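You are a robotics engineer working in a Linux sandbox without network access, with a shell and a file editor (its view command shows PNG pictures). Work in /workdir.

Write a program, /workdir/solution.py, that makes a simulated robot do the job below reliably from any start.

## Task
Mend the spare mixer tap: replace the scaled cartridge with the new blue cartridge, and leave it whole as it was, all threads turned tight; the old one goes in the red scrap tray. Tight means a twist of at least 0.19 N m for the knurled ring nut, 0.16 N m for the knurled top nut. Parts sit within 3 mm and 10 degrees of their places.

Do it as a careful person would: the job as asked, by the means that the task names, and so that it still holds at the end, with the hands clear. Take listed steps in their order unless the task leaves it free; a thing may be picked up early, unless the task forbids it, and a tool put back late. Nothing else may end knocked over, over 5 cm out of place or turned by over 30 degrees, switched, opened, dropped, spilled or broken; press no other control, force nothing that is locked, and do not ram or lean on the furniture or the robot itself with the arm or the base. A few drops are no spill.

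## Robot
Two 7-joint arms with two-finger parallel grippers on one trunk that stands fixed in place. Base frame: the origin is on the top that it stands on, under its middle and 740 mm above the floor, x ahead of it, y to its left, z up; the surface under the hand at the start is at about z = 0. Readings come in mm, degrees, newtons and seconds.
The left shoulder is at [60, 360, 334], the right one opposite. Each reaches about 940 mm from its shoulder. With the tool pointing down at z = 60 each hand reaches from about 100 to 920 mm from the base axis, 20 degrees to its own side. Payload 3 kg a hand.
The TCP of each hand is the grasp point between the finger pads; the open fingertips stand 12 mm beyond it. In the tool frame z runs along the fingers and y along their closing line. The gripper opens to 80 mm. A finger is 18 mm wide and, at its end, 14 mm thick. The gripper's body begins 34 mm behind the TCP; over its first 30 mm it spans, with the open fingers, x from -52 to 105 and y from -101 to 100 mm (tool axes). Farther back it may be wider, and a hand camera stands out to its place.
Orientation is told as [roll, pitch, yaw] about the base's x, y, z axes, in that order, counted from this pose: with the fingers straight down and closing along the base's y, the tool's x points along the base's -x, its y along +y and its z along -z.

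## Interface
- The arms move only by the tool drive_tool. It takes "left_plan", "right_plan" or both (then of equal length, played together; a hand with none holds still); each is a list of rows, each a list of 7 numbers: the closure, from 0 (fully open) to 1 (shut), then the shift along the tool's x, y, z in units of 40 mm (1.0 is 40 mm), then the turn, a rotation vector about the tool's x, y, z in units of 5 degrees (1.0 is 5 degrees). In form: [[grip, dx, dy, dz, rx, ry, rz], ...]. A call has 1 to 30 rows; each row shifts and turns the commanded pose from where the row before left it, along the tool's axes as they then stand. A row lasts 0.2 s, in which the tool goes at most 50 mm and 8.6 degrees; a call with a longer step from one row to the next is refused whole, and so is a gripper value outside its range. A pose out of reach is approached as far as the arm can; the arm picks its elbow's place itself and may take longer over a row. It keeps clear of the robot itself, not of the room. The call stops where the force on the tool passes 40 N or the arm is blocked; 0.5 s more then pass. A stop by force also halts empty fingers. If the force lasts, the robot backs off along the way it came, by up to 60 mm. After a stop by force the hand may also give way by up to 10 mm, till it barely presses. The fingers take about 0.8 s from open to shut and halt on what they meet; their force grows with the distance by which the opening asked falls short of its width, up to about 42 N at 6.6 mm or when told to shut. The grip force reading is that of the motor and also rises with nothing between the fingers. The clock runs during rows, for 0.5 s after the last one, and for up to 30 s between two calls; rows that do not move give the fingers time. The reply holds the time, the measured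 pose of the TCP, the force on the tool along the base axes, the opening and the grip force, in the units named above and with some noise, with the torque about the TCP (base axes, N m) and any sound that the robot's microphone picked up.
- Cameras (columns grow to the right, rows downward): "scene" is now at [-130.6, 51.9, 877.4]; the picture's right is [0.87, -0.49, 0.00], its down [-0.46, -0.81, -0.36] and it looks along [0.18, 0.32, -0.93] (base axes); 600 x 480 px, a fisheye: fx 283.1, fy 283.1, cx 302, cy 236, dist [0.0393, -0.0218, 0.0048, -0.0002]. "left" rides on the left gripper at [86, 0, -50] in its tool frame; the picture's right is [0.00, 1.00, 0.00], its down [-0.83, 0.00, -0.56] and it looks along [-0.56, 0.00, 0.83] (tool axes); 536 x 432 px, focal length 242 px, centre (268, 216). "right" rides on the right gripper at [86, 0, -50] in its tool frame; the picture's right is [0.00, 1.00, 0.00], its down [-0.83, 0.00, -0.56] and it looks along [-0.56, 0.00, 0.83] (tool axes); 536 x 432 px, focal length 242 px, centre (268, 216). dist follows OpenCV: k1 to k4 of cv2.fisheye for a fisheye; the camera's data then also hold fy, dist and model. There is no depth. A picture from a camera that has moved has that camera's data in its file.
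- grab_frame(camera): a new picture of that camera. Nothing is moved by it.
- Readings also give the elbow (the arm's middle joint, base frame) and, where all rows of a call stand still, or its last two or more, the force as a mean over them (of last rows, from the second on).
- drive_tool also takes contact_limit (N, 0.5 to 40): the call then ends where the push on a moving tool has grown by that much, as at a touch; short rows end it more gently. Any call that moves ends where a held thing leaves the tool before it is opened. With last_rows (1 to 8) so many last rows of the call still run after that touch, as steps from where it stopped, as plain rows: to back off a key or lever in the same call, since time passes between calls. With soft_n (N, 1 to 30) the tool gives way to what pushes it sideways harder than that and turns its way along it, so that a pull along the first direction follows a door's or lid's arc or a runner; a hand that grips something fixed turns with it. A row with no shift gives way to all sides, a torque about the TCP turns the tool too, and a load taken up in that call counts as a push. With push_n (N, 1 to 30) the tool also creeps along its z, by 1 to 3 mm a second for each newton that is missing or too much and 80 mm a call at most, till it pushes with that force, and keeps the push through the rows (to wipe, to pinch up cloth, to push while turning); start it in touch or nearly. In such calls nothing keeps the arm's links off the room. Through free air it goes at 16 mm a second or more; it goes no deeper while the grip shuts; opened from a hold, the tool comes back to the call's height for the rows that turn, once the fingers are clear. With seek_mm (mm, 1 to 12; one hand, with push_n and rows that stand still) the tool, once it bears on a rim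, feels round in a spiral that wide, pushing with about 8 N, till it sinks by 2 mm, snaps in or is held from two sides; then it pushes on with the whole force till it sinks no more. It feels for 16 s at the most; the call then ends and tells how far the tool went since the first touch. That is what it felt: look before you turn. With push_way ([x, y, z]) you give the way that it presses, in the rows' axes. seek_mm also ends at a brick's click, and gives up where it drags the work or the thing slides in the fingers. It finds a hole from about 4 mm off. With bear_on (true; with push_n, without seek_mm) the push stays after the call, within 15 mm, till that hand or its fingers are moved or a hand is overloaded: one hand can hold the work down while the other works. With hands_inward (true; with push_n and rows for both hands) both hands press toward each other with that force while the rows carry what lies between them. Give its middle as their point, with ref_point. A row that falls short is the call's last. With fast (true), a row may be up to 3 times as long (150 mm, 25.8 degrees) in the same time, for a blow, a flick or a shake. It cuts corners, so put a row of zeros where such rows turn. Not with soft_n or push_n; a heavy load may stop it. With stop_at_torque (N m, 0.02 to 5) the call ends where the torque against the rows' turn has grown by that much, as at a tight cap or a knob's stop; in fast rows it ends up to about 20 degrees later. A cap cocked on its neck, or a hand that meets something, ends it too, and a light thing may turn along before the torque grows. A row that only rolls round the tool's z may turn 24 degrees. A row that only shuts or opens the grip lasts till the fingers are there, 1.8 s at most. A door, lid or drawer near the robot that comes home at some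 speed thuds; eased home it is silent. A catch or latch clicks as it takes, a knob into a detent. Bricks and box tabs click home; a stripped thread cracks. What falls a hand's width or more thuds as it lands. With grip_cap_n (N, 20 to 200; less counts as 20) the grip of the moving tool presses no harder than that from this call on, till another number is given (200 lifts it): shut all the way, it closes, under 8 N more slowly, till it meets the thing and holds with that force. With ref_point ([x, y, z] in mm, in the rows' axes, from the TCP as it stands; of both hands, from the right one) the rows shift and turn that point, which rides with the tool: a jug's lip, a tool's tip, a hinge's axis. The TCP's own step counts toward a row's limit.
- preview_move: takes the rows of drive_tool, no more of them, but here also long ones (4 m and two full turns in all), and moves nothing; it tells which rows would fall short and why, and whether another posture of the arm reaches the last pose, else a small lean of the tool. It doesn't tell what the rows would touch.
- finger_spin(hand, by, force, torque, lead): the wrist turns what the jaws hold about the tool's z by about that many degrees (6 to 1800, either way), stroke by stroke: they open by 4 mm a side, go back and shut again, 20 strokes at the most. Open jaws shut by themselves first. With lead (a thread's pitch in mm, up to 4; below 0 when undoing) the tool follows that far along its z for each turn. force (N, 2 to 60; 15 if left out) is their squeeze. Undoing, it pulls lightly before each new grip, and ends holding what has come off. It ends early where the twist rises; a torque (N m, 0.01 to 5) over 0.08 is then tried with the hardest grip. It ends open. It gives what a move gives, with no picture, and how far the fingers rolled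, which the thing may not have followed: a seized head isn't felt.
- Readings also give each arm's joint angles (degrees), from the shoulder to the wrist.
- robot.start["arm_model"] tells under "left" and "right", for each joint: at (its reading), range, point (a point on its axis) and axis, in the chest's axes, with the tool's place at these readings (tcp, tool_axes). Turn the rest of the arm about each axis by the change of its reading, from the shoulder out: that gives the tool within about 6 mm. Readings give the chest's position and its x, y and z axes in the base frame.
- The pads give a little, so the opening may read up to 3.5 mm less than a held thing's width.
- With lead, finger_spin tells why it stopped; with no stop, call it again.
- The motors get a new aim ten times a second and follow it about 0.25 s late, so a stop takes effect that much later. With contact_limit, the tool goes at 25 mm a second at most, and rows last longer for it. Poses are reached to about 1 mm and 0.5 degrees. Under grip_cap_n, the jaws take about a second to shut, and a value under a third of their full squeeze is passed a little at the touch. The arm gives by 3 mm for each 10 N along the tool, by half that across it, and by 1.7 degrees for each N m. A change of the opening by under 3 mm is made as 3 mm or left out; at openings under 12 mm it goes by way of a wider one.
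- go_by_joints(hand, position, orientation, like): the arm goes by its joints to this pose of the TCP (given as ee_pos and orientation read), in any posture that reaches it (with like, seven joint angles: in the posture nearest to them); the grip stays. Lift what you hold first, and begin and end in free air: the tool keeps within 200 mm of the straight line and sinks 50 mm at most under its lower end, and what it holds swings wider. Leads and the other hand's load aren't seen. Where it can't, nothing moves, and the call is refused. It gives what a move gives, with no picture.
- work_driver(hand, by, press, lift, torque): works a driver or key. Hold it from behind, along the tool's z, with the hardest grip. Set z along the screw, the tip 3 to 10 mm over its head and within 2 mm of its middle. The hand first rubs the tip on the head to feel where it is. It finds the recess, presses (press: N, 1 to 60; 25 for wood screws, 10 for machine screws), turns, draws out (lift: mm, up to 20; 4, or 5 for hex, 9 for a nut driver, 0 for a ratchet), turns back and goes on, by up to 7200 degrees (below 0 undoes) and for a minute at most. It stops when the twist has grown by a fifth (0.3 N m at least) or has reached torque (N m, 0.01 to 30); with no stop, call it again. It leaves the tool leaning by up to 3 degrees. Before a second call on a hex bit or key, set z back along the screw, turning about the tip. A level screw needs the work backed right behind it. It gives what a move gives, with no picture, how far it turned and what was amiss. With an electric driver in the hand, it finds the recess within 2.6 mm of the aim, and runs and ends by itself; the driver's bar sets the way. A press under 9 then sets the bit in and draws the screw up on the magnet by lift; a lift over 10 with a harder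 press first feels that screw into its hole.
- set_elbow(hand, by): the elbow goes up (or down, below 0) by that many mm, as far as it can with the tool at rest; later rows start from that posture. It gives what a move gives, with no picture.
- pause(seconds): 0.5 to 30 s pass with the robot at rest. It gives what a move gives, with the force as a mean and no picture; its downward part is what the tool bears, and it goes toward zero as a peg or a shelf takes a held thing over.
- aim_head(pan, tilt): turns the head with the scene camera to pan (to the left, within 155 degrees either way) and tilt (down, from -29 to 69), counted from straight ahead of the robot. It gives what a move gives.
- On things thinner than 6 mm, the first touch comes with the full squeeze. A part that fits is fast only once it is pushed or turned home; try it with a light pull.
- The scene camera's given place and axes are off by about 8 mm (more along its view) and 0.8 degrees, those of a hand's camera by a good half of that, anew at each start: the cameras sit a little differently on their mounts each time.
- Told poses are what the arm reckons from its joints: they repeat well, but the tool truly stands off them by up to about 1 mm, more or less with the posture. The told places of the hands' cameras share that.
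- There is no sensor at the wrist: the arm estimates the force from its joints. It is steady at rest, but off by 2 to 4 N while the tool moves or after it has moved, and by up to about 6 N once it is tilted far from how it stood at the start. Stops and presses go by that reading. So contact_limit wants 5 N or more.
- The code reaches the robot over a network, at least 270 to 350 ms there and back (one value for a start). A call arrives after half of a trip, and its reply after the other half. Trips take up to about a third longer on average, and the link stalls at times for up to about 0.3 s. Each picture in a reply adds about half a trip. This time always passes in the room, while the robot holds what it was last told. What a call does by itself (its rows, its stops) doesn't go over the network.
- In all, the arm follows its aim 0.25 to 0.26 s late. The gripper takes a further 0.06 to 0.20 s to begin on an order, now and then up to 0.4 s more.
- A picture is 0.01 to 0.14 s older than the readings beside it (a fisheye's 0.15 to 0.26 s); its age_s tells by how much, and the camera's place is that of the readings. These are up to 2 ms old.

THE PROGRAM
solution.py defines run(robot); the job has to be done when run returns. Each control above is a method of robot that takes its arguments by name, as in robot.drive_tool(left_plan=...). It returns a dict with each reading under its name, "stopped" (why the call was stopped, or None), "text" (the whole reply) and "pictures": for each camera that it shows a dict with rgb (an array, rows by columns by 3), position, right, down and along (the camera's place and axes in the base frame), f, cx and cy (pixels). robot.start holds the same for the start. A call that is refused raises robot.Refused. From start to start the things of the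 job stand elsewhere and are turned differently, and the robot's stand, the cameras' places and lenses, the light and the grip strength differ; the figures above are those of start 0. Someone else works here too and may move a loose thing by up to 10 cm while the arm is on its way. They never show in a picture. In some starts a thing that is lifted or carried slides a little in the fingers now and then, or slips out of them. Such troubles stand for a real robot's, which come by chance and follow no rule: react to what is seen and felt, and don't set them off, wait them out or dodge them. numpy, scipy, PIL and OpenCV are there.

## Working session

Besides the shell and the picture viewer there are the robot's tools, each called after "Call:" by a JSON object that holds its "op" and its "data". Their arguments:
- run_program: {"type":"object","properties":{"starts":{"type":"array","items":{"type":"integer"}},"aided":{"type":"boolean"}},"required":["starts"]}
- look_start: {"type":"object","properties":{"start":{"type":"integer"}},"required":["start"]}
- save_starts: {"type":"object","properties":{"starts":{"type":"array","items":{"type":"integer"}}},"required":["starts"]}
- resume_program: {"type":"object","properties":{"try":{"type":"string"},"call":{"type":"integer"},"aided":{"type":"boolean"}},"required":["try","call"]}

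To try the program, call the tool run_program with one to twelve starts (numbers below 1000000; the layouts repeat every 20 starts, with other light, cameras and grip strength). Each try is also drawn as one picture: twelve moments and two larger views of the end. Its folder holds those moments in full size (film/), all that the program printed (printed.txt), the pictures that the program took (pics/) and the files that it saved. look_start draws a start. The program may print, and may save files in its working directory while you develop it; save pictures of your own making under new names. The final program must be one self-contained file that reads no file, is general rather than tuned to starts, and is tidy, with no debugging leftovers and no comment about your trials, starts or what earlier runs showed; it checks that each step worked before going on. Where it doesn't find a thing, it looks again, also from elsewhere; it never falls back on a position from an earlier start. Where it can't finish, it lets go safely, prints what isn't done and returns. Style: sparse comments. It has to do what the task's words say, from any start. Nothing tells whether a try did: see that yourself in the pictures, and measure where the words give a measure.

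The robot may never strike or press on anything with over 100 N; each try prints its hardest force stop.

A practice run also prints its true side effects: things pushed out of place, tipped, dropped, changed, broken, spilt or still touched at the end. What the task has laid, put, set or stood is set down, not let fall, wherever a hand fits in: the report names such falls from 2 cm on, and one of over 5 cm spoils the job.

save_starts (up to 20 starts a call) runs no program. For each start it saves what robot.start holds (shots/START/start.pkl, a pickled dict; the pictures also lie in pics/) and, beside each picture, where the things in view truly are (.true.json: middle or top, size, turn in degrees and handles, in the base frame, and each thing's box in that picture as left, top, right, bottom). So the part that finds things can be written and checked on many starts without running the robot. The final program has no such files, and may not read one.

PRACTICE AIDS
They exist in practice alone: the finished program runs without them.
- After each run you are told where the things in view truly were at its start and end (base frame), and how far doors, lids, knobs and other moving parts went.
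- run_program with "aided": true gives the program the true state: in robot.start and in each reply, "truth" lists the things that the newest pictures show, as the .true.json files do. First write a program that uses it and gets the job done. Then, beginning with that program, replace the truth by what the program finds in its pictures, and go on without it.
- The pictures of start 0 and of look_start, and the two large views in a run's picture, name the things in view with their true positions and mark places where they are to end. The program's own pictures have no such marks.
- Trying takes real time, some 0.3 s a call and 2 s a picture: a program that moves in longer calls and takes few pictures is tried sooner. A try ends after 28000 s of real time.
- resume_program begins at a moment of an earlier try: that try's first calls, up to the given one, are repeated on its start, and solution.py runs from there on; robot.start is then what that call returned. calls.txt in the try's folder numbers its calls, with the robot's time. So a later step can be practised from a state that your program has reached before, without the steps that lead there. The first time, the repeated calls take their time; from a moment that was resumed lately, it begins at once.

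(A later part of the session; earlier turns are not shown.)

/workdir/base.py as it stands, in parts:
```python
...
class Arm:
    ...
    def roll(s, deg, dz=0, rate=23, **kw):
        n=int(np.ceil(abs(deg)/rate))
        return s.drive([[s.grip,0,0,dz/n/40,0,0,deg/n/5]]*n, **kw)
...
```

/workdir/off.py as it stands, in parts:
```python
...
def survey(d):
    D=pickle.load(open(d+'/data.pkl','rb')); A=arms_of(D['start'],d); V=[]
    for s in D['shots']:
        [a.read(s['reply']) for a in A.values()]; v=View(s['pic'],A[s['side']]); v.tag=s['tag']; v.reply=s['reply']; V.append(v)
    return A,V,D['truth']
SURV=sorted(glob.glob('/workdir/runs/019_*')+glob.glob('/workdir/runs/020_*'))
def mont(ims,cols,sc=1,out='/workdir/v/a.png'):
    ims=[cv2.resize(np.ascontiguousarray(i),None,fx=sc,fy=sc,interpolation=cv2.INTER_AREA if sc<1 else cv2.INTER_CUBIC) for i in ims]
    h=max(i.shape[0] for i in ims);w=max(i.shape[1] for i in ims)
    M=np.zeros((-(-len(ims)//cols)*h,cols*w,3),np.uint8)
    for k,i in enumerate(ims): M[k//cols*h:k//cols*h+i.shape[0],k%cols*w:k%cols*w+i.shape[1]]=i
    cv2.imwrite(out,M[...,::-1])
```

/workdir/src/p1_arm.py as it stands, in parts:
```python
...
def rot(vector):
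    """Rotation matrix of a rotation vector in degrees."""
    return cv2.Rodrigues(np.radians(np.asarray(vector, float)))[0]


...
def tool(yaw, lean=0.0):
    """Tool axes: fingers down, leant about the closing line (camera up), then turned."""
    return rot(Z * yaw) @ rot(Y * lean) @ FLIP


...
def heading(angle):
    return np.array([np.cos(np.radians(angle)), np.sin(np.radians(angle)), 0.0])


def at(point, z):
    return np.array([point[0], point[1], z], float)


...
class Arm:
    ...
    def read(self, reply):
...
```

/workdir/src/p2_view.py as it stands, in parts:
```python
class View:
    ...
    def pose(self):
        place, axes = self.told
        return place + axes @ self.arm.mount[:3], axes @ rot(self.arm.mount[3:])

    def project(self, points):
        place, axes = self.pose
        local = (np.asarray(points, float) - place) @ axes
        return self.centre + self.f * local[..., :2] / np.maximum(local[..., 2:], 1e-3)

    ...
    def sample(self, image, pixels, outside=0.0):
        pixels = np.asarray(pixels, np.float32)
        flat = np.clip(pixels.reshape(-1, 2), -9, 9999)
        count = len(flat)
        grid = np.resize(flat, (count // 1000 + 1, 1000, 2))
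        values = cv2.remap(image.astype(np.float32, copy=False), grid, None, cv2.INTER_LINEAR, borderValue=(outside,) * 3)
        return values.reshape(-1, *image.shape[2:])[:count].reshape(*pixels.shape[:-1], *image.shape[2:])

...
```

```bash
cd /workdir && cat src/p2_view.py && cat src/dev0.py && cat src/x1.py && cat off.py && cat mk.sh
```

```text
class View:
    """A hand camera's picture, with the camera's place as told and the arm that holds its correction."""

    PLACE, AXES = np.array([86.2, 0.0, -50.9]), rot(Y * -34) @ rot(Z * 90)

    def __init__(self, picture, arm):
        self.arm, self.opening = arm, arm.opening
        self.rgb = np.asarray(picture["rgb"])
        axes = np.array([picture["right"], picture["down"], picture["along"]], float).T
        self.told = np.array(picture["position"], float), Rotation.from_matrix(axes).as_matrix()
        self.f, self.centre = picture["f"], np.array([picture["cx"], picture["cy"]]) - 0.5
        self.tool = self.told[1] @ self.AXES.T
        self.tcp = self.told[0] - self.tool @ self.PLACE
        self.log = np.log(cv2.GaussianBlur(self.rgb.astype(np.float32), (0, 0), 0.7) + 10)
        self.size = np.array(self.rgb.shape[1::-1])
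        self.cache = {}
        self.body = np.concatenate([a.outline() for a in arm.pair])

    @property
    def pose(self):
        place, axes = self.told
        return place + axes @ self.arm.mount[:3], axes @ rot(self.arm.mount[3:])

    def project(self, points):
        place, axes = self.pose
        local = (np.asarray(points, float) - place) @ axes
        return self.centre + self.f * local[..., :2] / np.maximum(local[..., 2:], 1e-3)

    def rays(self, pixels):
        flat = (np.asarray(pixels, float) - self.centre) / self.f
        return np.concatenate([flat, np.ones_like(flat[..., :1])], -1) @ self.pose[1].T

    def on_level(self, pixels, z):
        place, rays = self.pose[0], self.rays(pixels)
        return place + rays * ((z - place[2]) / np.minimum(rays[..., 2:], -1e-3))

    def sample(self, image, pixels, outside=0.0):
        pixels = np.asarray(pixels, np.float32)
        flat = np.clip(pixels.reshape(-1, 2), -9, 9999)
        count = len(flat)
        grid = np.resize(flat, (count // 1000 + 1, 1000, 2))
        values = cv2.remap(image.astype(np.float32, copy=False), grid, None, cv2.INTER_LINEAR, borderValue=(outside,) * 3)
        return values.reshape(-1, *image.shape[2:])[:count].reshape(*pixels.shape[:-1], *image.shape[2:])

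    @property
    def clear(self):
        """Pixels that the fingers do not hide."""
        if "clear" not in self.cache:
            mask = np.ones(self.rgb.shape[:2], np.uint8)
            for side in (-1, 1):
                corners = [[x, side * (self.opening / 2 + y), z] for x in (-12, 12)
                           for y, z in ((-3, 15), (16, 15), (-3, -14), (30, -22), (2, -45), (44, -45))]
                outline = cv2.convexHull(self.project(self.tcp + corners @ self.tool.T).astype(np.int32))
                cv2.fillConvexPoly(mask, outline, 0)
            self.cache["clear"] = mask > 0
        return self.cache["clear"]

    @property
    def ground(self):
        """Where each pixel's ray meets the level of the bench."""
        return self.on_level(np.indices(self.size).T, 0.0)

    @property
    def smooth(self):
        if "smooth" not in self.cache:
            soft = cv2.GaussianBlur(self.log, (0, 0), 1.0)
            slope = np.hypot(cv2.Sobel(soft, cv2.CV_32F, 1, 0), cv2.Sobel(soft, cv2.CV_32F, 0, 1)).mean(2) / 8
            self.cache["smooth"] = slope < max(0.011, 3.2 * np.percentile(slope, 25))
        return self.cache["smooth"]

    @property
    def tint(self):
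        """Log colours with the bench's grey taken as neutral."""
        if "tint" not in self.cache:
            plain = self.log[self.smooth & self.clear]
            plain = plain[np.ptp(plain, axis=1) < max(0.35, np.percentile(np.ptp(plain, axis=1), 20))]
            self.cache["tint"] = self.log - np.median(plain, axis=0)
        return self.cache["tint"]

    @property
    def bare(self):
        """Pixels that show the bare bench: large, smooth and grey."""
        if "bare" not in self.cache:
            ground = self.ground
            mask = self.smooth & self.clear & (np.ptp(self.tint, axis=2) < 0.2) & (np.abs(self.tint.mean(2)) < 0.6)
            mask &= (ground[..., :2] > Bench.LOW - 50).all(2) & (ground[..., :2] < Bench.HIGH + 50).all(2)
            mask = mask.astype(np.uint8)
            depth = (self.body - self.pose[0]) @ self.pose[1][:, 2]
            for pixel, distance in zip(self.project(self.body), depth):
                if distance > 120 and np.abs(pixel).max() < 2000:
                    cv2.circle(mask, pixel.astype(int), int(75 * self.f / distance), 0, -1)
            mask = cv2.morphologyEx(mask, cv2.MORPH_OPEN, np.ones((3, 3), np.uint8))
            _, labels, stats, _ = cv2.connectedComponentsWithStats(mask, connectivity=4)
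            self.cache["bare"] = (stats[:, 4] > 7000)[labels] & (mask > 0)
        return self.cache["bare"]


class Bench:
    """Heights of what stands on the bench: all that no line of sight to the bare bench has passed through."""

    LOW, HIGH, CELL, LAYER = np.array([-100.0, -560.0]), np.array([750.0, 860.0]), 5.0, 10.0

    def __init__(self):
        self.shape = ((self.HIGH - self.LOW) / self.CELL).astype(int)
        self.xy = np.moveaxis(np.indices(self.shape), 0, -1) * self.CELL + self.LOW
        self.votes = np.zeros((30, *self.shape), np.float32)

    def carve(self, view):
        bare = view.bare.astype(np.float32)
        place, axes = view.pose
        K = np.array([[view.f, 0, view.centre[0]], [0, view.f, view.centre[1]], [0, 0, 1]])
        for layer, votes in enumerate(self.votes):
            corner = at(self.LOW, layer * self.LAYER) - place
            if corner[2] < -60:
                warp = K @ axes.T @ np.array([Y * self.CELL, X * self.CELL, corner]).T
                ahead = (self.xy - place[:2]) @ axes[:2, 2] + corner[2] * axes[2, 2] > 0
                votes += ahead * (cv2.warpPerspective(bare, warp, tuple(self.shape[::-1]), flags=cv2.INTER_LINEAR | cv2.WARP_INVERSE_MAP) > 0.9)

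    def heights(self, need=2):
        return np.cumprod(self.votes < need, axis=0).sum(0) * self.LAYER
import time, pickle
def log(A, tag=''):
    r=A.reply
    ex=' | '.join(l for l in r['text'].split('\n') if not l.startswith(('left_','right_','chest','head','clock','left joints','right joints','stops so')))
    print(tag, 't=%.1f'%r['clock'], A.side[0], A.p, r[A.side+'_orientation'], 'q', np.round(A.q).astype(int), r['stopped'] or '', ex[:160])
def truth(r, name):
    for t in r['truth']:
        if name in t['name']: return t
def run(robot):
    L,R=Arm(robot,'left'),Arm(robot,'right')
    tap=np.array(truth(robot.start,'top nut')['centre'])
    T={}; shots=[]
    def shot(A,tag):
        r=robot.grab_frame(camera=A.side)
        for t in r['truth']: T[t['name']+(str(t['centre']) if 'vent tube' in t['name'] or 'teat' in t['name'] else '')]=t
        pic=r['pictures'][A.side]
        shots.append(dict(tag=tag,side=A.side,pic=pic,reply={k:v for k,v in A.reply.items() if k not in('pictures','truth')}))
    def st(A,az,rad=430,z=400,lean=25,tw=0):
        ok=A.swing(at(A.shoulder+heading(az)*rad,z),az-tw,lean,380)
        if not ok or 'leant' in A.reply['text']: log(A,'st')
        shot(A,'wide')
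    st(R,10)
    for az in (-40,0,35,70): st(L,az)
    c=np.array(T['blue cartridge']['centre'])
    far=gap(c,R.shoulder)>790
    if far:
        az=bearing(c-L.shoulder)
        for z,lean in ((220,40),(130,35)):
            if not L.swing(at(c,z),az,lean,0): log(L,'cart')
            shot(L,'cart')
    L.swing(at(L.shoulder+heading(125)*520,380),125,0,330); L.take_posture([-140,15,0,110,0,55,0])
    for az in (38,66): st(R,az)
    az=bearing(tap-R.shoulder)
    R.swing(at(R.shoulder+heading(55)*500,300),az-85,0,300)
    for tw in (85,0,-90,-180):
        if not R.swing(at(tap,230),az-tw,0,230): log(R,'ring')
        shot(R,'ring')
    R.jaws(30); shot(R,'pads'); R.jaws(80)
    if not far:
        az=bearing(c-R.shoulder)
        for tw in (-160,-100,-40,20,80):
            if R.can(R.route(at(c,165),az-tw,0,170)):
                if not R.swing(at(c,165),az-tw,0,170): log(R,'cart')
                shot(R,'cart')
            else: print('no',tw)
    pickle.dump(dict(shots=shots,truth=T,start={k:v for k,v in robot.start.items() if k!='pictures'}),open('data.pkl','wb'))
"""offline helpers"""
import pickle,glob,json,sys,time,os
import numpy as np,cv2
exec(''.join(open(f).read() for f in sorted(glob.glob('/workdir/src/p[0-9]*.py'))))
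def loadpic(f):
    j=json.load(open(f[:-4]+'.json')); j['rgb']=cv2.imread(f)[...,::-1].copy(); return j
class Rb: pass
def arms_of(start,d):
    r=Rb(); r.start=dict(start); r.start['pictures']={s:loadpic(f'{d}/pics/000_{s}.png') for s in ('left','right')}
    A={s:Arm(r,s) for s in ('left','right')}
    for a in A.values(): a.pair=list(A.values())
    return A
def survey(d):
    D=pickle.load(open(d+'/data.pkl','rb')); A=arms_of(D['start'],d); V=[]
    for s in D['shots']:
        [a.read(s['reply']) for a in A.values()]; v=View(s['pic'],A[s['side']]); v.tag=s['tag']; v.reply=s['reply']; V.append(v)
    return A,V,D['truth']
SURV=sorted(glob.glob('/workdir/runs/019_*')+glob.glob('/workdir/runs/020_*'))
def mont(ims,cols,sc=1,out='/workdir/v/a.png'):
    ims=[cv2.resize(np.ascontiguousarray(i),None,fx=sc,fy=sc,interpolation=cv2.INTER_AREA if sc<1 else cv2.INTER_CUBIC) for i in ims]
    h=max(i.shape[0] for i in ims);w=max(i.shape[1] for i in ims)
    M=np.zeros((-(-len(ims)//cols)*h,cols*w,3),np.uint8)
    for k,i in enumerate(ims): M[k//cols*h:k//cols*h+i.shape[0],k%cols*w:k%cols*w+i.shape[1]]=i
    cv2.imwrite(out,M[...,::-1])
#!/bin/bash
cd /workdir/src; cat "$@" > ../solution.py; python3 -m py_compile ../solution.py && wc -l ../solution.py
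```

```bash
cd /workdir && cat t3.py | head -60; python3 -c "
from off import *
A,V,T=survey(SURV[0])
print([(v.tag,v.arm.side) for v in V])
for k,t in T.items():
    if any(s in k for s in ('nut','lever','dome','cartridge','tap','board','tray','spout','brack')): print(k,{a:b for a,b in t.items() if a!='name'})
mont([v.rgb for v in V],4,0.75)
"
```

```text
from off import *
np.set_printoptions(suppress=True,linewidth=200,precision=2)
print(rotvec(View.AXES))
res={}
for d in SURV:
    A,V,T=survey(d)
    tap=np.array(T['knurled top nut']['centre'])
    P={'wood':[at(tap+[a,b,0],18) for a in(-36,36) for b in (-25,45)]}
    for n,t in T.items():
        if 'centre' not in t: continue
        c=np.array(t['centre'])
        if n=='blue cartridge': P[n]=[at(c,22)]
        if n=='red scrap tray': P[n]=[at(c+[a,b,0],4) for a in(-15,15) for b in (-15,15)]
        if n=='pink collar': P[n]=[at(c+heading(a)*18,20) for a in (0,90,180,270)]
        if n.startswith('vent tube'): P['vent']=[at(c+heading(a)*9,80) for a in (0,90,180,270)]
        if n.startswith('teat'): P['teat']=[at(c,12)]
        if n=='yellow hood': P[n]=[at(c,30)]
    for n,p in P.items():
        for side in ('left','right'):
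            vals=[]
            for v in V:
                uv=v.project(np.array(p)); ok=v.sample(v.clear,uv)>0.9
                if v.arm.side==side: vals+=list(v.sample(v.tint,uv)[ok])
            if len(vals)>1:
                m=np.median(vals,axis=0); res.setdefault(n,[]).append([m[0]-m[1],m[2]-m[1],m[1]])
for n,r in res.items(): print(n,'R-G,B-G,G: min',np.min(r,0),'med',np.median(r,0),'max',np.max(r,0))
[('wide', 'right'), ('wide', 'left'), ('wide', 'left'), ('wide', 'left'), ('wide', 'left'), ('cart', 'left'), ('cart', 'left'), ('wide', 'right'), ('wide', 'right'), ('ring', 'right'), ('ring', 'right'), ('ring', 'right'), ('ring', 'right'), ('pads', 'right')]
loose chrome lever {'centre': [282.0, 385.0, 125.0], 'size': [117.0, 38.0, 16.0], 'yaw': -90.0, 'tilt': 0, 'foot_top_z': [117.0, 133.0]}
chrome dome {'centre': [282.0, 345.0, 103.0], 'size': [51.0, 51.0, 27.0], 'yaw': -90.0, 'tilt': 0, 'foot_top_z': [89.0, 116.0]}
knurled top nut {'centre': [282.0, 345.0, 141.0], 'size': [24.0, 24.0, 15.0], 'yaw': -90.0, 'tilt': 0, 'foot_top_z': [133.0, 148.0]}
tap leaflet {'centre': [512.0, 494.0, 133.0], 'size': [420.0, 193.0, 265.0], 'yaw': -75.0, 'tilt': 0, 'foot_top_z': [0.0, 265.0]}
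red scrap tray {'centre': [282.0, 585.0, 13.0], 'size': [115.0, 95.0, 25.0], 'yaw': -90.0, 'tilt': 0, 'foot_top_z': [0.0, 25.0]}
blue cartridge {'centre': [123.0, 561.0, 36.0], 'size': [35.0, 38.0, 72.0], 'yaw': -54.0, 'tilt': 0, 'foot_top_z': [0.0, 72.0]}
```

View /workdir/v/a.png

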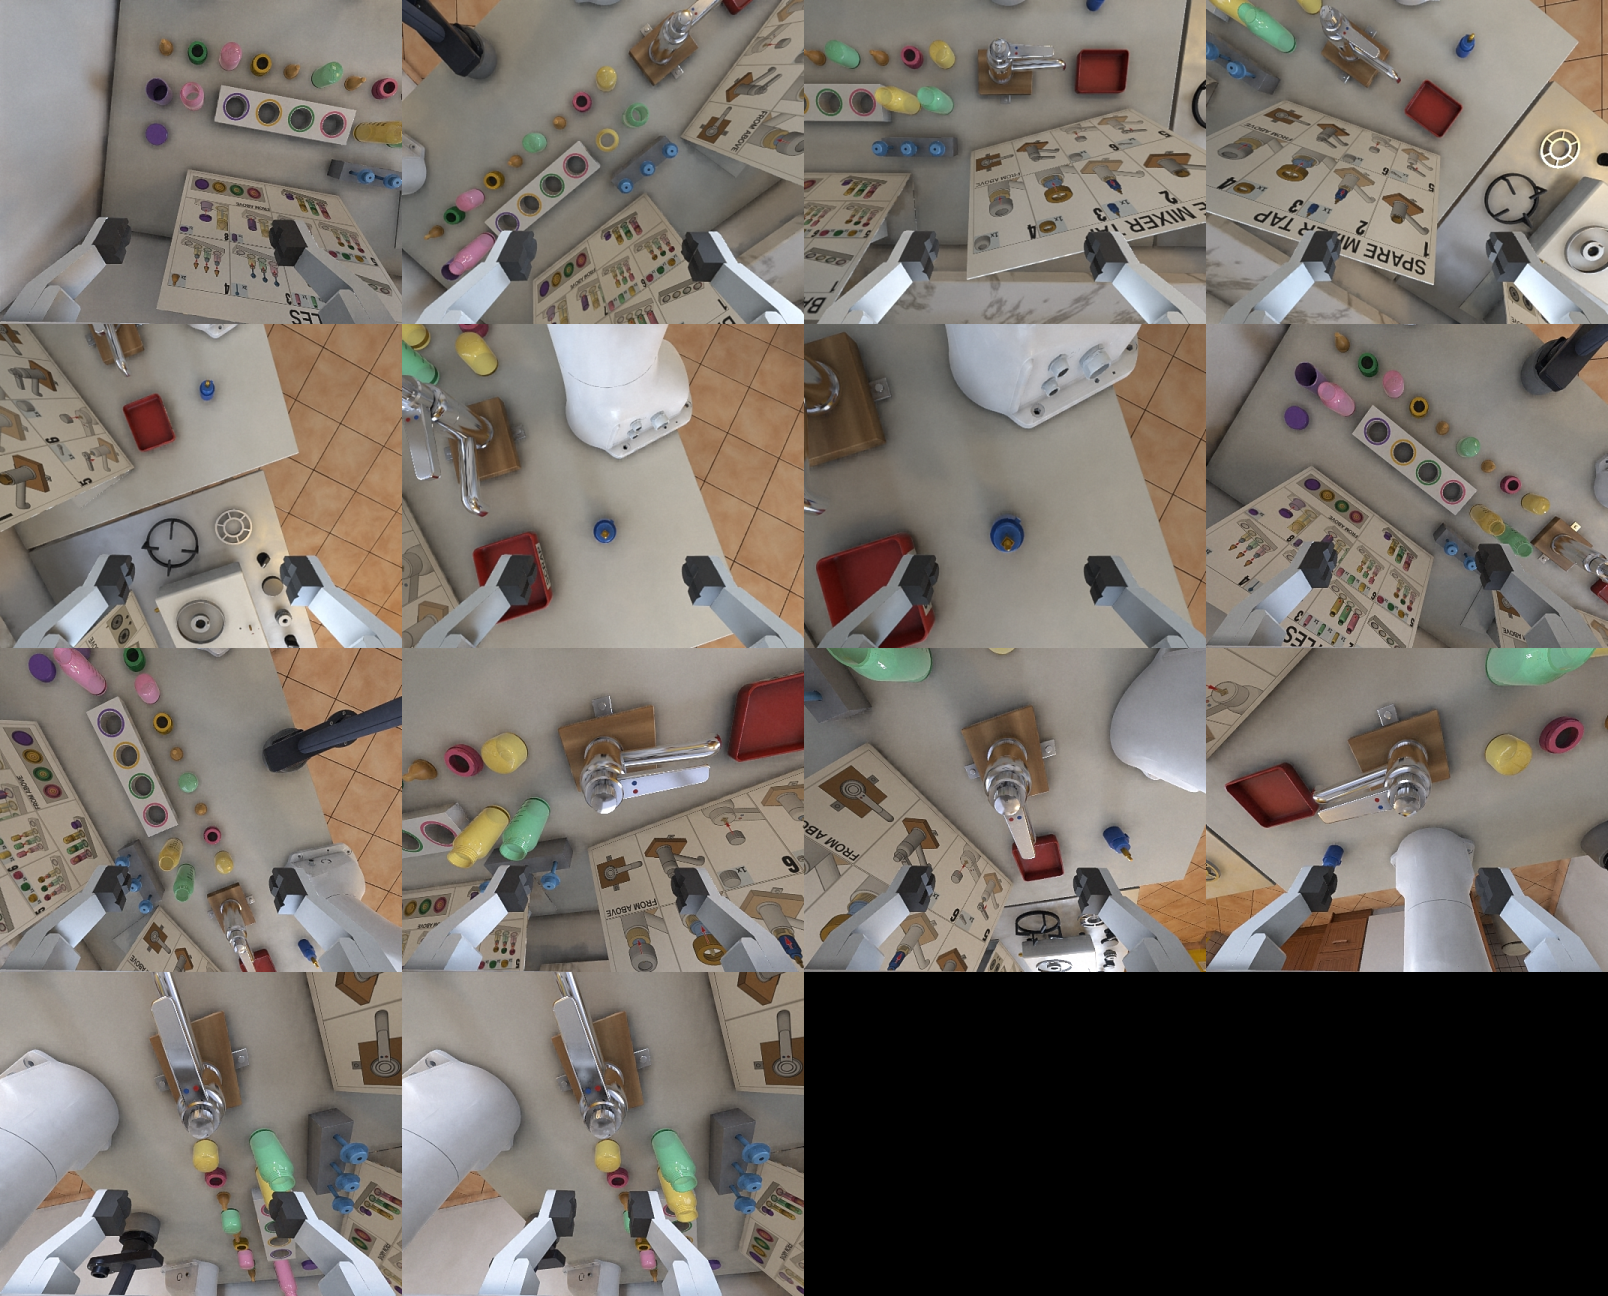

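```bash
cd /workdir && cat > src/p3_find.py <<'EOF'


def ramp(value, low, high):
    return np.clip((value - low) / (high - low), 0, 1)


def colour(view, kind):
    """How much each pixel looks like the board's wood, the tray's red or the cartridge's blue."""
    red, green, blue = np.moveaxis(view.tint, 2, 0)
    if kind == "wood":
        return ramp(red - blue, 0.12, 0.28) * ramp(green, -0.12, -0.3) * ramp(red - green, 0.52, 0.4) * ramp(green - blue, 0.0, 0.08)
    if kind == "red":
        return ramp(red - green, 0.3, 0.55) * ramp(np.abs(blue - green), 0.3, 0.15) * ramp(green, -0.3, -0.6)
    return ramp(blue - red, 0.35, 0.8) * ramp(blue - green, 0.2, 0.42) * ramp(green, -0.15, -0.4)


def disc(radius):
    reach = int(np.ceil(radius))
    kernel = (np.hypot(*np.mgrid[-reach:reach + 1, -reach:reach + 1]) <= radius).astype(np.float32)
    return kernel / kernel.sum()


def spot(views, kind, z, radius, margin, near=None, within=1e9):
    """The place at height z where the views agree best on a patch of this colour and size, and its score."""
    cell = 4.0
    grid = np.moveaxis(np.mgrid[-90:620:cell, -480:760:cell], 0, -1)
    points = np.dstack([grid, np.full(grid.shape[:2], z)])
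    total, seen = np.zeros((2, *grid.shape[:2]), np.float32)
    for view in views:
        pixels = view.project(points)
        weight = view.sample(view.clear, pixels)
        total += weight * view.sample(colour(view, kind), pixels)
        seen += weight
    mean = total / (seen + 0.5)
    inner, outer = radius / cell, (radius + margin) / cell
    middle, both = (cv2.filter2D(mean, -1, disc(r)) for r in (inner, outer))
    score = middle - np.maximum(both * outer ** 2 - middle * inner ** 2, 0) / (outer ** 2 - inner ** 2)
    if near is not None:
        score[np.linalg.norm(grid - near[:2], axis=2) > within] = -1
    best = np.unravel_index(score.argmax(), score.shape)
    return at(grid[best], 0), float(score[best])
EOF
cat > t1.py <<'EOF'
from off import *
np.set_printoptions(suppress=True,linewidth=200,precision=2)
for d in SURV:
    A,V,T=survey(d); W=[v for v in V if v.tag=='wide']
    out=[]
    t0=time.process_time()
    for kind,z,r,m,name in (('wood',15,58,35,'knurled top nut'),('red',10,55,35,'red scrap tray'),('blue',25,17,22,'blue cartridge')):
        p,s=spot(W,kind,z,r,m)
        c=np.array(T[name]['centre'])
        out.append(f'{kind} {(p-c)[:2]} {s:.2f}')
    print(d[-8:],out,'%.2f'%(time.process_time()-t0))
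EOF
python3 t1.py
```

```text
_start33 ['wood [ 4. -9.] 0.37', 'red [ 0. 11.] 0.66', 'blue [ 3. 11.] 0.55'] 0.40
_start20 ['wood [6. 5.] 0.39', 'red [-2. 10.] 0.68', 'blue [-3.  4.] 0.51'] 0.36
_start22 ['wood [  4. -13.] 0.38', 'red [4. 3.] 0.67', 'blue [5. 0.] 0.62'] 0.37
_start23 ['wood [ 8. -9.] 0.34', 'red [4. 3.] 0.69', 'blue [ 5. -2.] 0.46'] 0.36
_start27 ['wood [  4. -13.] 0.39', 'red [ 2. -2.] 0.69', 'blue [-2. -5.] 0.56'] 0.37
_start28 ['wood [ 2. -1.] 0.40', 'red [-2. -1.] 0.71', 'blue [ 3. -6.] 0.59'] 0.35
_start30 ['wood [ 6. -7.] 0.43', 'red [-2.  1.] 0.69', 'blue [-1. -2.] 0.28'] 0.35
_start31 ['wood [ 8. -1.] 0.37', 'red [4. 3.] 0.71', 'blue [6. 1.] 0.61'] 0.35
_start36 ['wood [ 4. -9.] 0.37', 'red [3. 0.] 0.70', 'blue [2. 0.] 0.55'] 0.39
_start38 ['wood [6. 1.] 0.37', 'red [2. 3.] 0.59', 'blue [ 2. -2.] 0.51'] 0.37
```

```bash
cd /workdir && cat > t1.py <<'EOF'
from off import *
np.set_printoptions(suppress=True,linewidth=200,precision=2)
import inspect
src=open('src/p3_find.py').read().replace("return at(grid[best], 0), float(score[best])","s1=float(score[best]); score[np.linalg.norm(grid-grid[best],axis=2)<radius+margin]=-1; b2=np.unravel_index(score.argmax(), score.shape)\n    return at(grid[best], 0), s1, float(score[b2]), grid[b2]")
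exec(src)
for d in SURV:
    A,V,T=survey(d); W=[v for v in V if v.tag=='wide']
    out=[]
    for kind,z,r,m,name in (('wood',15,58,35,'knurled top nut'),('red',10,55,35,'red scrap tray'),('blue',25,17,22,'blue cartridge')):
        p,s,s2,g=spot(W,kind,z,r,m)
        out.append(f'{kind} {s:.2f} {s2:.2f} {g}')
    print(d[-8:],out)
A,V,T=survey(SURV[6]); W=[v for v in V if v.tag=='wide']
mont([v.rgb for v in W[1:4]+W[5:6]]+[(np.dstack([colour(v,k) for k in ('red','wood','blue')])*255).astype(np.uint8) for v in W[1:4]+W[5:6]],4,0.75)
EOF
python3 t1.py
```

```text
_start33 ['wood 0.37 0.29 [-90. 544.]', 'red 0.66 0.06 [ 618. -144.]', 'blue 0.55 0.10 [478.  96.]']
_start20 ['wood 0.39 0.19 [-62. 536.]', 'red 0.68 0.04 [ 174. -228.]', 'blue 0.51 0.12 [ 422. -212.]']
_start22 ['wood 0.38 0.29 [-90. 540.]', 'red 0.67 0.06 [ 614. -152.]', 'blue 0.62 0.08 [470. 200.]']
_start23 ['wood 0.34 0.26 [-90. 536.]', 'red 0.69 0.08 [ 538. -480.]', 'blue 0.46 0.13 [ 470. -144.]']
_start27 ['wood 0.39 0.39 [-90. 536.]', 'red 0.69 0.06 [ 618. -148.]', 'blue 0.56 0.09 [470. 120.]']
_start28 ['wood 0.40 0.19 [ 198. -448.]', 'red 0.71 0.04 [ 478. -480.]', 'blue 0.59 0.06 [558.  48.]']
_start30 ['wood 0.43 0.18 [ 206. -480.]', 'red 0.69 0.04 [ 498. -432.]', 'blue 0.28 0.05 [ 422. -172.]']
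_start31 ['wood 0.37 0.35 [ -90. -168.]', 'red 0.71 0.08 [ 554. -480.]', 'blue 0.61 0.10 [ 478. -224.]']
_start36 ['wood 0.37 0.26 [ -90. -112.]', 'red 0.70 0.08 [ 542. -480.]', 'blue 0.55 0.06 [ 478. -228.]']
_start38 ['wood 0.37 0.25 [-42. 536.]', 'red 0.59 0.03 [ 170. -212.]', 'blue 0.51 0.11 [ 414. -284.]']
```

View /workdir/v/a.png

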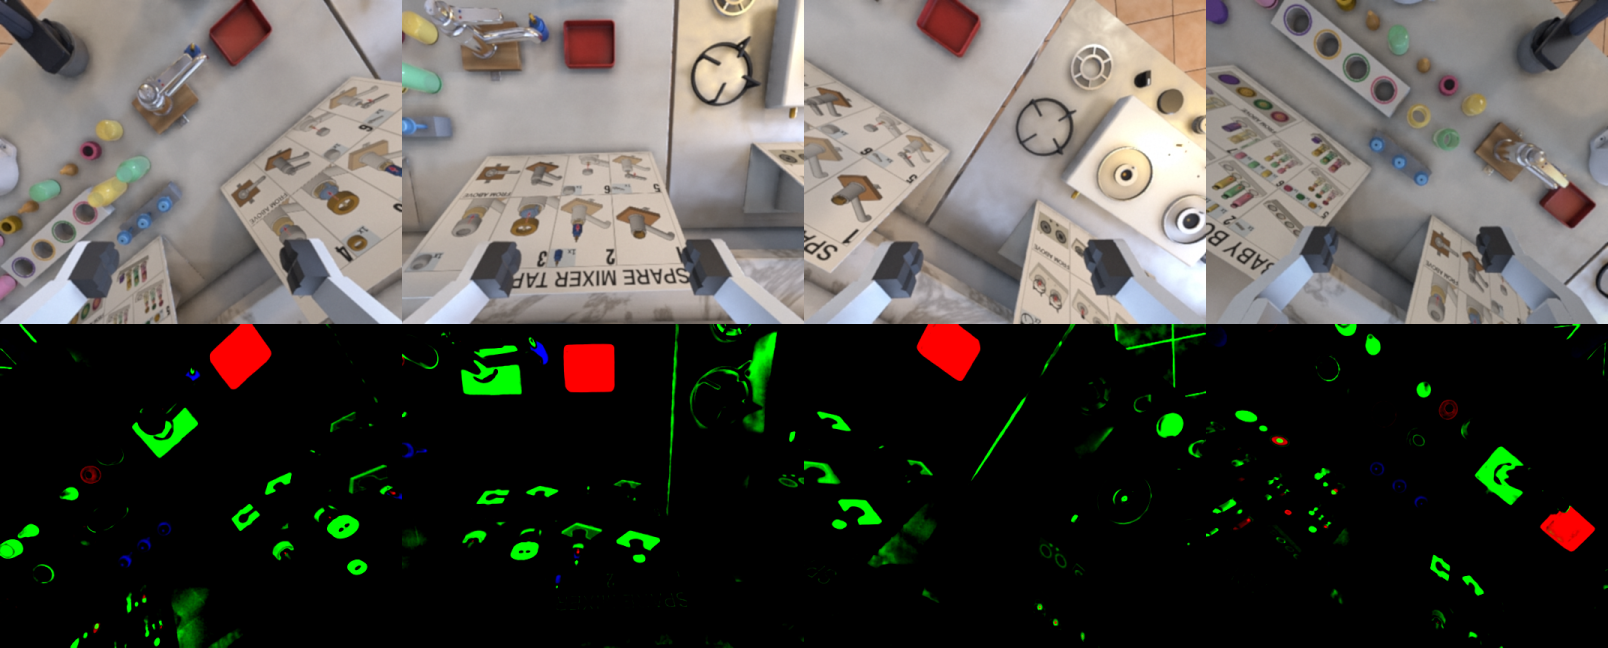

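```bash
cd /workdir && cat >> src/p3_find.py <<'EOF'


def box(x0, x1, y0, y1, z0, z1):
    return np.array([[x, y, z] for x in (x0, x1) for y in (y0, y1) for z in (z0, z1)], float)


def drum(radius, z0, z1, top=None, count=32):
    ring = np.array([heading(a) for a in np.arange(count) * 360 / count])
    return np.concatenate([ring * radius + Z * z0, ring * (top or radius) + Z * z1])


def placed(pieces, pose):
    """Pieces moved to a pose: x, y, z, yaw, and where given the tilts about x and y."""
    turn = rot(np.r_[pose[4:6], 0, 0, 0][:3] * [1, 1, 0]) @ rot(Z * pose[3])
    return [piece @ turn.T + pose[:3] for piece in pieces]


def trace(view, pieces, spacing=2.5):
    """Samples on the outlines of convex pieces, of which the later ones hide the earlier."""
    pixels = view.project(np.concatenate(pieces))
    firsts = np.cumsum([0] + [len(piece) for piece in pieces])
    ends, shares, owners, hulls = [], [], [], []
    for index, (first, last) in enumerate(zip(firsts, firsts[1:])):
        hull = first + cv2.convexHull(pixels[first:last].astype(np.float32), returnPoints=False).ravel()
        hull = np.r_[hull, hull[0]]
        way = np.r_[0, np.cumsum(np.linalg.norm(np.diff(pixels[hull], axis=0), axis=1) + 1e-6)]
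        along = np.interp(np.linspace(0, way[-1], int(min(way[-1] / spacing, 300)) + 4)[1:] - 1e-3, way, np.arange(len(way)))
        side = along.astype(int)
        ends.append(np.c_[hull[side], hull[side + 1]])
        shares.append(along - side)
        owners.append(np.full(len(side), index))
        hulls.append(pixels[hull[:-1]].astype(np.float32))
    ends, shares, owners = np.concatenate(ends), np.concatenate(shares)[:, None], np.concatenate(owners)
    step = pixels[ends[:, 1]] - pixels[ends[:, 0]]
    where = pixels[ends[:, 0]] + step * shares
    normals = step[:, ::-1] * [1, -1] / (np.linalg.norm(step, axis=1, keepdims=True) + 1e-9)
    keep = (where > 4).all(1) & (where < view.size - 5).all(1)
    for index, hull in enumerate(hulls):
        for k in np.flatnonzero(keep & (owners < index)):
            keep[k] = cv2.pointPolygonTest(hull, where[k].tolist(), True) < -1.5
    return ends[keep], shares[keep], where[keep], normals[keep]


def edges(view, where, normals, reach, kind):
    """How far along each normal the nearest strong edge lies, and how well it is seen."""
    offsets = np.arange(-reach - 3, reach + 3.1, 0.5)
    lines = where[:, None] + normals[:, None] * offsets[:, None]
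    across = normals[:, None, ::-1] * [1, -1]
    profile = sum(view.sample(view.rgb, lines + across * k) for k in (-1, 0, 1)) / 3
    slope = ndimage.gaussian_filter1d(profile, 1.5, axis=1, order=1) * 2
    strength = np.linalg.norm(slope, axis=2)
    trust = ramp(strength, 2, 14) * (0.7 + 0.3 * ramp(strength, 10, 60))
    if kind == "pad":
        trust = ramp(slope.mean(2), 1.5, 8) * ramp(np.roll(profile.mean(2), 5, 1), 130, 90)
    else:
        trust *= view.sample(view.clear, lines) > 0.99
    if kind in ("wood", "red", "blue"):
        like = view.sample(colour(view, kind), lines)
        trust *= ramp(np.roll(like, 5, 1) - np.roll(like, -5, 1), 0.1, 0.6)
    peak = (strength >= np.roll(strength, 1, 1)) & (strength > np.roll(strength, -1, 1)) & (np.abs(offsets) <= reach)
    best = (trust * peak * np.exp(-0.6 * (offsets / reach) ** 2))[:, 1:-1].argmax(1) + 1
    row = np.arange(len(best))
    before, middle, after = (strength[row, best + k] for k in (-1, 0, 1))
    shift = 0.25 * (after - before) / np.maximum(2 * middle - before - after, 1e-6)
    return offsets[best] + np.clip(shift, -0.5, 0.5), (trust * peak)[row, best]


def fit(jobs, start, doubt, reaches=(8, 5, 3, 2)):
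    """Adjust values, each within its doubt, till the jobs' shapes lie on edges; a job is (view, shape, kind).

    Gives the values and the share of the outlines that found an edge."""
    start, doubt = np.array(start, float), np.array(doubt, float)
    free, values, share = np.flatnonzero(doubt), start.copy(), 0.0
    for reach in reaches:
        marks = []
        for view, shape, kind in jobs:
            ends, shares, where, normals = trace(view, shape(values, view))
            if len(where):
                offsets, trust = edges(view, where, normals, reach, kind)
                marks.append((view, shape, ends, shares, where + normals * offsets[:, None], normals, trust))
        if not marks:
            break
        trust = np.concatenate([mark[-1] for mark in marks])

        def misses(guess):
            parts = []
            for view, shape, ends, shares, targets, normals, _ in marks:
                corners = np.concatenate(shape(guess, view))
                points = corners[ends[:, 0]] * (1 - shares) + corners[ends[:, 1]] * shares
                parts.append(((view.project(points) - targets) * normals).sum(1))
            return np.concatenate(parts)

        miss = misses(values)
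        J = np.array([misses(values + np.eye(len(values))[k] * doubt[k] * 0.01) - miss for k in free]).T / 0.01
        change, away = np.zeros(len(free)), ((values - start)[free] / doubt[free])
        for width in np.array([1.0, 0.6, 0.4, 0.3, 0.25, 0.25]) * reach:
            weight = 0.3 * trust / (1 + ((miss + J @ change) / width) ** 2) ** 2
            change = -np.linalg.solve(J.T @ (J * weight[:, None]) + np.eye(len(free)), J.T @ (weight * miss) + away)
        values[free] += change * doubt[free]
        share = float(np.mean(trust * (np.abs(misses(values)) < 1.2)))
    return values, share
EOF
cat >> off.py <<'EOF'
def draw(v,pieces,sc=3,box_=None,col=(0,255,0),im=None,pad=25):
    e,s,w,n=trace(v,pieces,2)
    if im is None: im=cv2.resize(v.rgb,None,fx=sc,fy=sc,interpolation=cv2.INTER_CUBIC)
    for p in w: cv2.circle(im,tuple(np.round((p+0.5)*sc-0.5).astype(int)),1 if sc>3 else 0,col,-1)
    if box_ is None: return im
    c=(w.min(0)+w.max(0))/2 if len(w) else v.size/2
    return cv2.getRectSubPix(im,(box_[0]*sc,box_[1]*sc),tuple(map(float,c*sc)))
EOF
cat > t1.py <<'EOF'
from off import *
np.set_printoptions(suppress=True,linewidth=200,precision=2)
ims=[]
for d in SURV:
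    A,V,T=survey(d); W=[v for v in V if v.tag=='ring']; R=A['right']
    c=np.array(T['knurled top nut']['centre'])
    def board(x,v):
        R.mount=x[4:10]
        return placed([box(-x[10],x[10],-x[11],x[11],0,x[12])],x[:4])
    t0=time.process_time()
    x,s=fit([(v,board,'wood') for v in W],[c[0],c[1]+10,0,0, 0,0,0,0,0,0, 45,55,18],[10,10,0,10, 4,4,4,.5,.5,.5, 5,5,3],(14,8,5,3,2,2))
    print(d[-8:],x[:2]-c[:2],x[2:],'%.2f'%s,'%.2f'%(time.process_time()-t0))
    if len(ims)<8: ims+=[draw(v,board(x,v),2,(190,170)) for v in W]
mont(ims,4)
EOF
python3 t1.py
```

```text
_start33 [-0.68  9.97] [ 0.   -0.26 -1.28  0.1   1.68 -0.08 -0.09 -0.04 48.96 62.94 19.1 ] 0.45 0.28
_start20 [-0.36  7.95] [ 0.    0.16 -0.4  -1.88  0.93  0.12 -0.02  0.   48.43 62.63 18.81] 0.43 0.27
_start22 [-0.17  9.27] [ 0.   -0.18  1.71 -0.8   1.47 -0.    0.18  0.07 49.03 62.97 18.75] 0.46 0.27
_start23 [-0.31  9.36] [ 0.   -0.28  2.38  0.3   1.71 -0.03  0.23  0.09 48.49 62.64 18.69] 0.45 0.22
_start27 [0.27 9.36] [ 0.   -0.34  2.42 -2.28  1.08  0.09  0.21  0.07 49.1  63.1  19.16] 0.53 0.27
_start28 [0.97 9.76] [ 0.   -0.14 -1.13  2.18  2.86 -0.26 -0.03  0.01 50.51 65.06 18.18] 0.45 0.29
_start30 [0.44 9.07] [ 0.   -0.28 -0.35 -2.2   1.01  0.14  0.04  0.04 49.11 63.09 18.97] 0.36 0.31
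_start31 [0.59 9.96] [ 0.   -0.26 -1.71 -3.39  0.4   0.27 -0.12 -0.03 47.78 61.87 19.24] 0.43 0.21
_start36 [-0.02  8.13] [ 0.    0.28  0.62 -1.6   1.04  0.1   0.07  0.04 48.41 62.42 18.73] 0.44 0.29
_start38 [0.57 9.11] [ 0.   -0.65 -1.7  -0.28  1.11 -0.   -0.15 -0.06 47.58 61.11 18.77] 0.43 0.28
```

View /workdir/v/a.png

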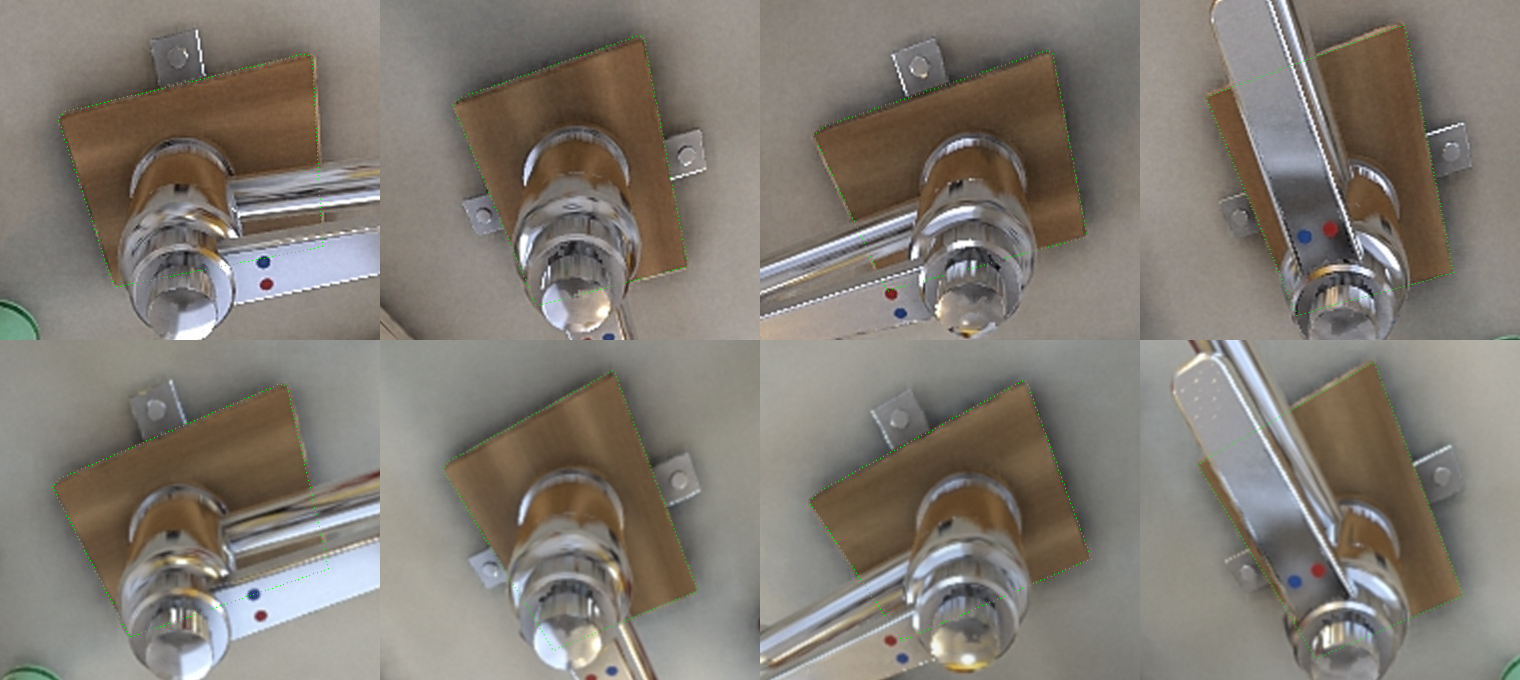

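```bash
cd /workdir && cat > t1.py <<'EOF'
from off import *
np.set_printoptions(suppress=True,linewidth=200,precision=2)
ims=[]
for d in SURV[:3]:
    A,V,T=survey(d); R=A['right']
    for v in [v for v in V if v.tag=='ring'][-1:]+[v for v in V if v.tag=='pads']:
        for s in (-1,1):
            w=v.opening/2
            P=[box(-9,9,s*w,s*(w+8),-9,9)@v.tool.T+v.tcp]
            ims.append(draw(v,P,5,(76,84)))
mont(ims,4)
EOF
python3 t1.py
```

```text
(no output)
```

View /workdir/v/a.png

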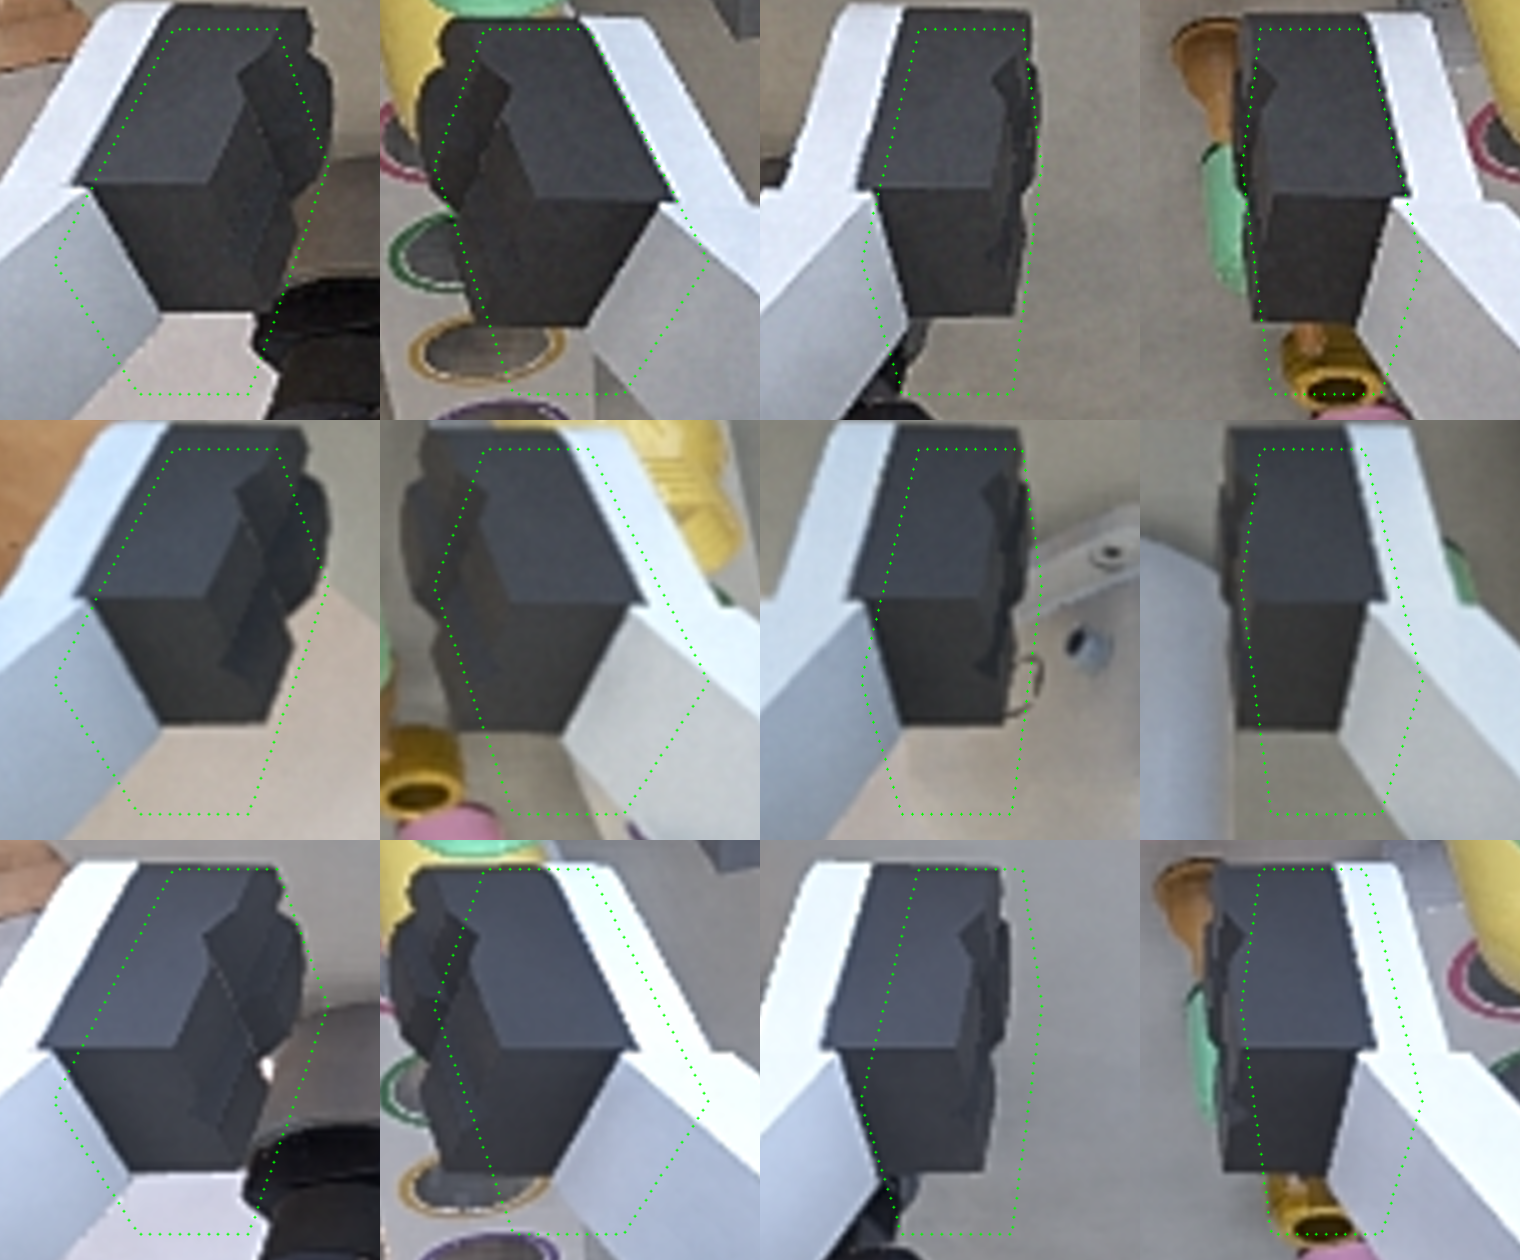

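```bash
cd /workdir && python3 - <<'EOF'
s=open('src/p3_find.py').read()
s=s.replace("""        trust = ramp(slope.mean(2), 1.5, 8) * ramp(np.roll(profile.mean(2), 5, 1), 130, 90)
""","""        trust = ramp(slope.mean(2), 2.5, 10) * ramp(np.roll(profile.mean(2), 5, 1), 140, 100)
        trust *= normals[:, :1] * np.sign(where[:, :1] - view.centre[0]) > -0.3
""")
s=s.replace("def colour(view, kind):\n    \"\"\"How much each pixel looks like the board's wood, the tray's red or the cartridge's blue.\"\"\"\n","def colour(view, kind):\n    \"\"\"How much each pixel looks like the board's wood, the tray's red or the cartridge's blue.\"\"\"\n")
open('src/p3_find.py','w').write(s)
EOF
cat > t2.py <<'EOF'
from off import *
np.set_printoptions(suppress=True,linewidth=200,precision=2)
jobs=[];x0=[50,65,18,10, 9,11,-5,9,8];sg=[5,5,3,3, 2,3,5,2,2]; keep=[]
for k,d in enumerate(SURV):
    A,V,T=survey(d); R=A['right']; o=len(x0)
    c=np.array(T['knurled top nut']['centre']); x0+=[0]*9; sg+=[2.6]*3+[.3]*3+[.5,.5,.3]
    def board(x,v,o=o,c=c,R=R):
        R.mount=x[o:o+6]
        return placed([box(-x[0],x[0],x[3]-x[1],x[3]+x[1],0,x[2])],[c[0]+x[o+6],c[1]+x[o+7],x[o+8],0])
    def pads(x,v,o=o,R=R):
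        R.mount=x[o:o+6]; w=v.opening/2; out=[]
        for s in (-1,1):
            out+=[box(-x[4],x[4],s*(w+2),s*(w+x[8]),x[6],x[6]),box(x[4],x[4],s*(w+2),s*(w+x[7]),x[6],x[5])]
        return [p@v.tool.T+v.tcp for p in out]
    for v in V:
        if v.arm is R and v.tag!='pads': jobs.append((v,board,'wood'))
    pv=[v for v in V if v.tag=='ring'][1::2]+[v for v in V if v.tag=='pads']
    jobs+=[(v,pads,'pad') for v in pv]; keep.append((pv,pads))
t0=time.process_time()
x,s=fit(jobs,x0,sg,(12,8,5,3,2,2))
print(x[:9],s,time.process_time()-t0); print(x[9:].reshape(-1,9))
np.save('geo.npy',x)
mont([draw(v,p(x,v),3)[3*290:3*400,3*100:3*436] for pv,p in keep[:3] for v in pv[1:]],2,0.8)
EOF
python3 t2.py
```

```text
[49.67 64.13 16.65  9.53  8.57 10.78 -4.47  9.36  8.16] 0.4880449175834656 12.750844147
[[ 0.85 -0.36 -0.75 -0.21 -0.36 -0.49 -0.53  0.43 -0.  ]
 [ 2.54  0.43 -2.88  0.36 -0.54 -0.04 -0.25 -0.62  0.05]
 [ 2.82 -1.43 -0.87 -0.18  0.04 -0.11 -0.13 -0.16 -0.02]
 [ 1.1   1.52 -2.96  0.05  0.57  0.02 -0.14  0.16  0.13]
 [ 3.67 -4.86 -0.35 -0.3   0.09 -0.35  0.27 -0.02 -0.11]
 [-0.98 -1.19  7.78 -0.54 -0.04 -0.09  0.75  0.01  0.05]
 [-0.5  -4.8  -0.88 -0.4   0.11 -0.13  0.16  0.04 -0.12]
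 [-0.17 -1.87 -8.13  0.21 -0.26 -0.47  0.35  0.46  0.07]
 [ 1.34  0.8  -4.27  0.33 -0.04  0.17 -0.12 -0.75  0.21]
 [-1.48 -0.44 -9.79 -0.54 -0.09 -0.54  0.28  0.42 -0.14]]
```

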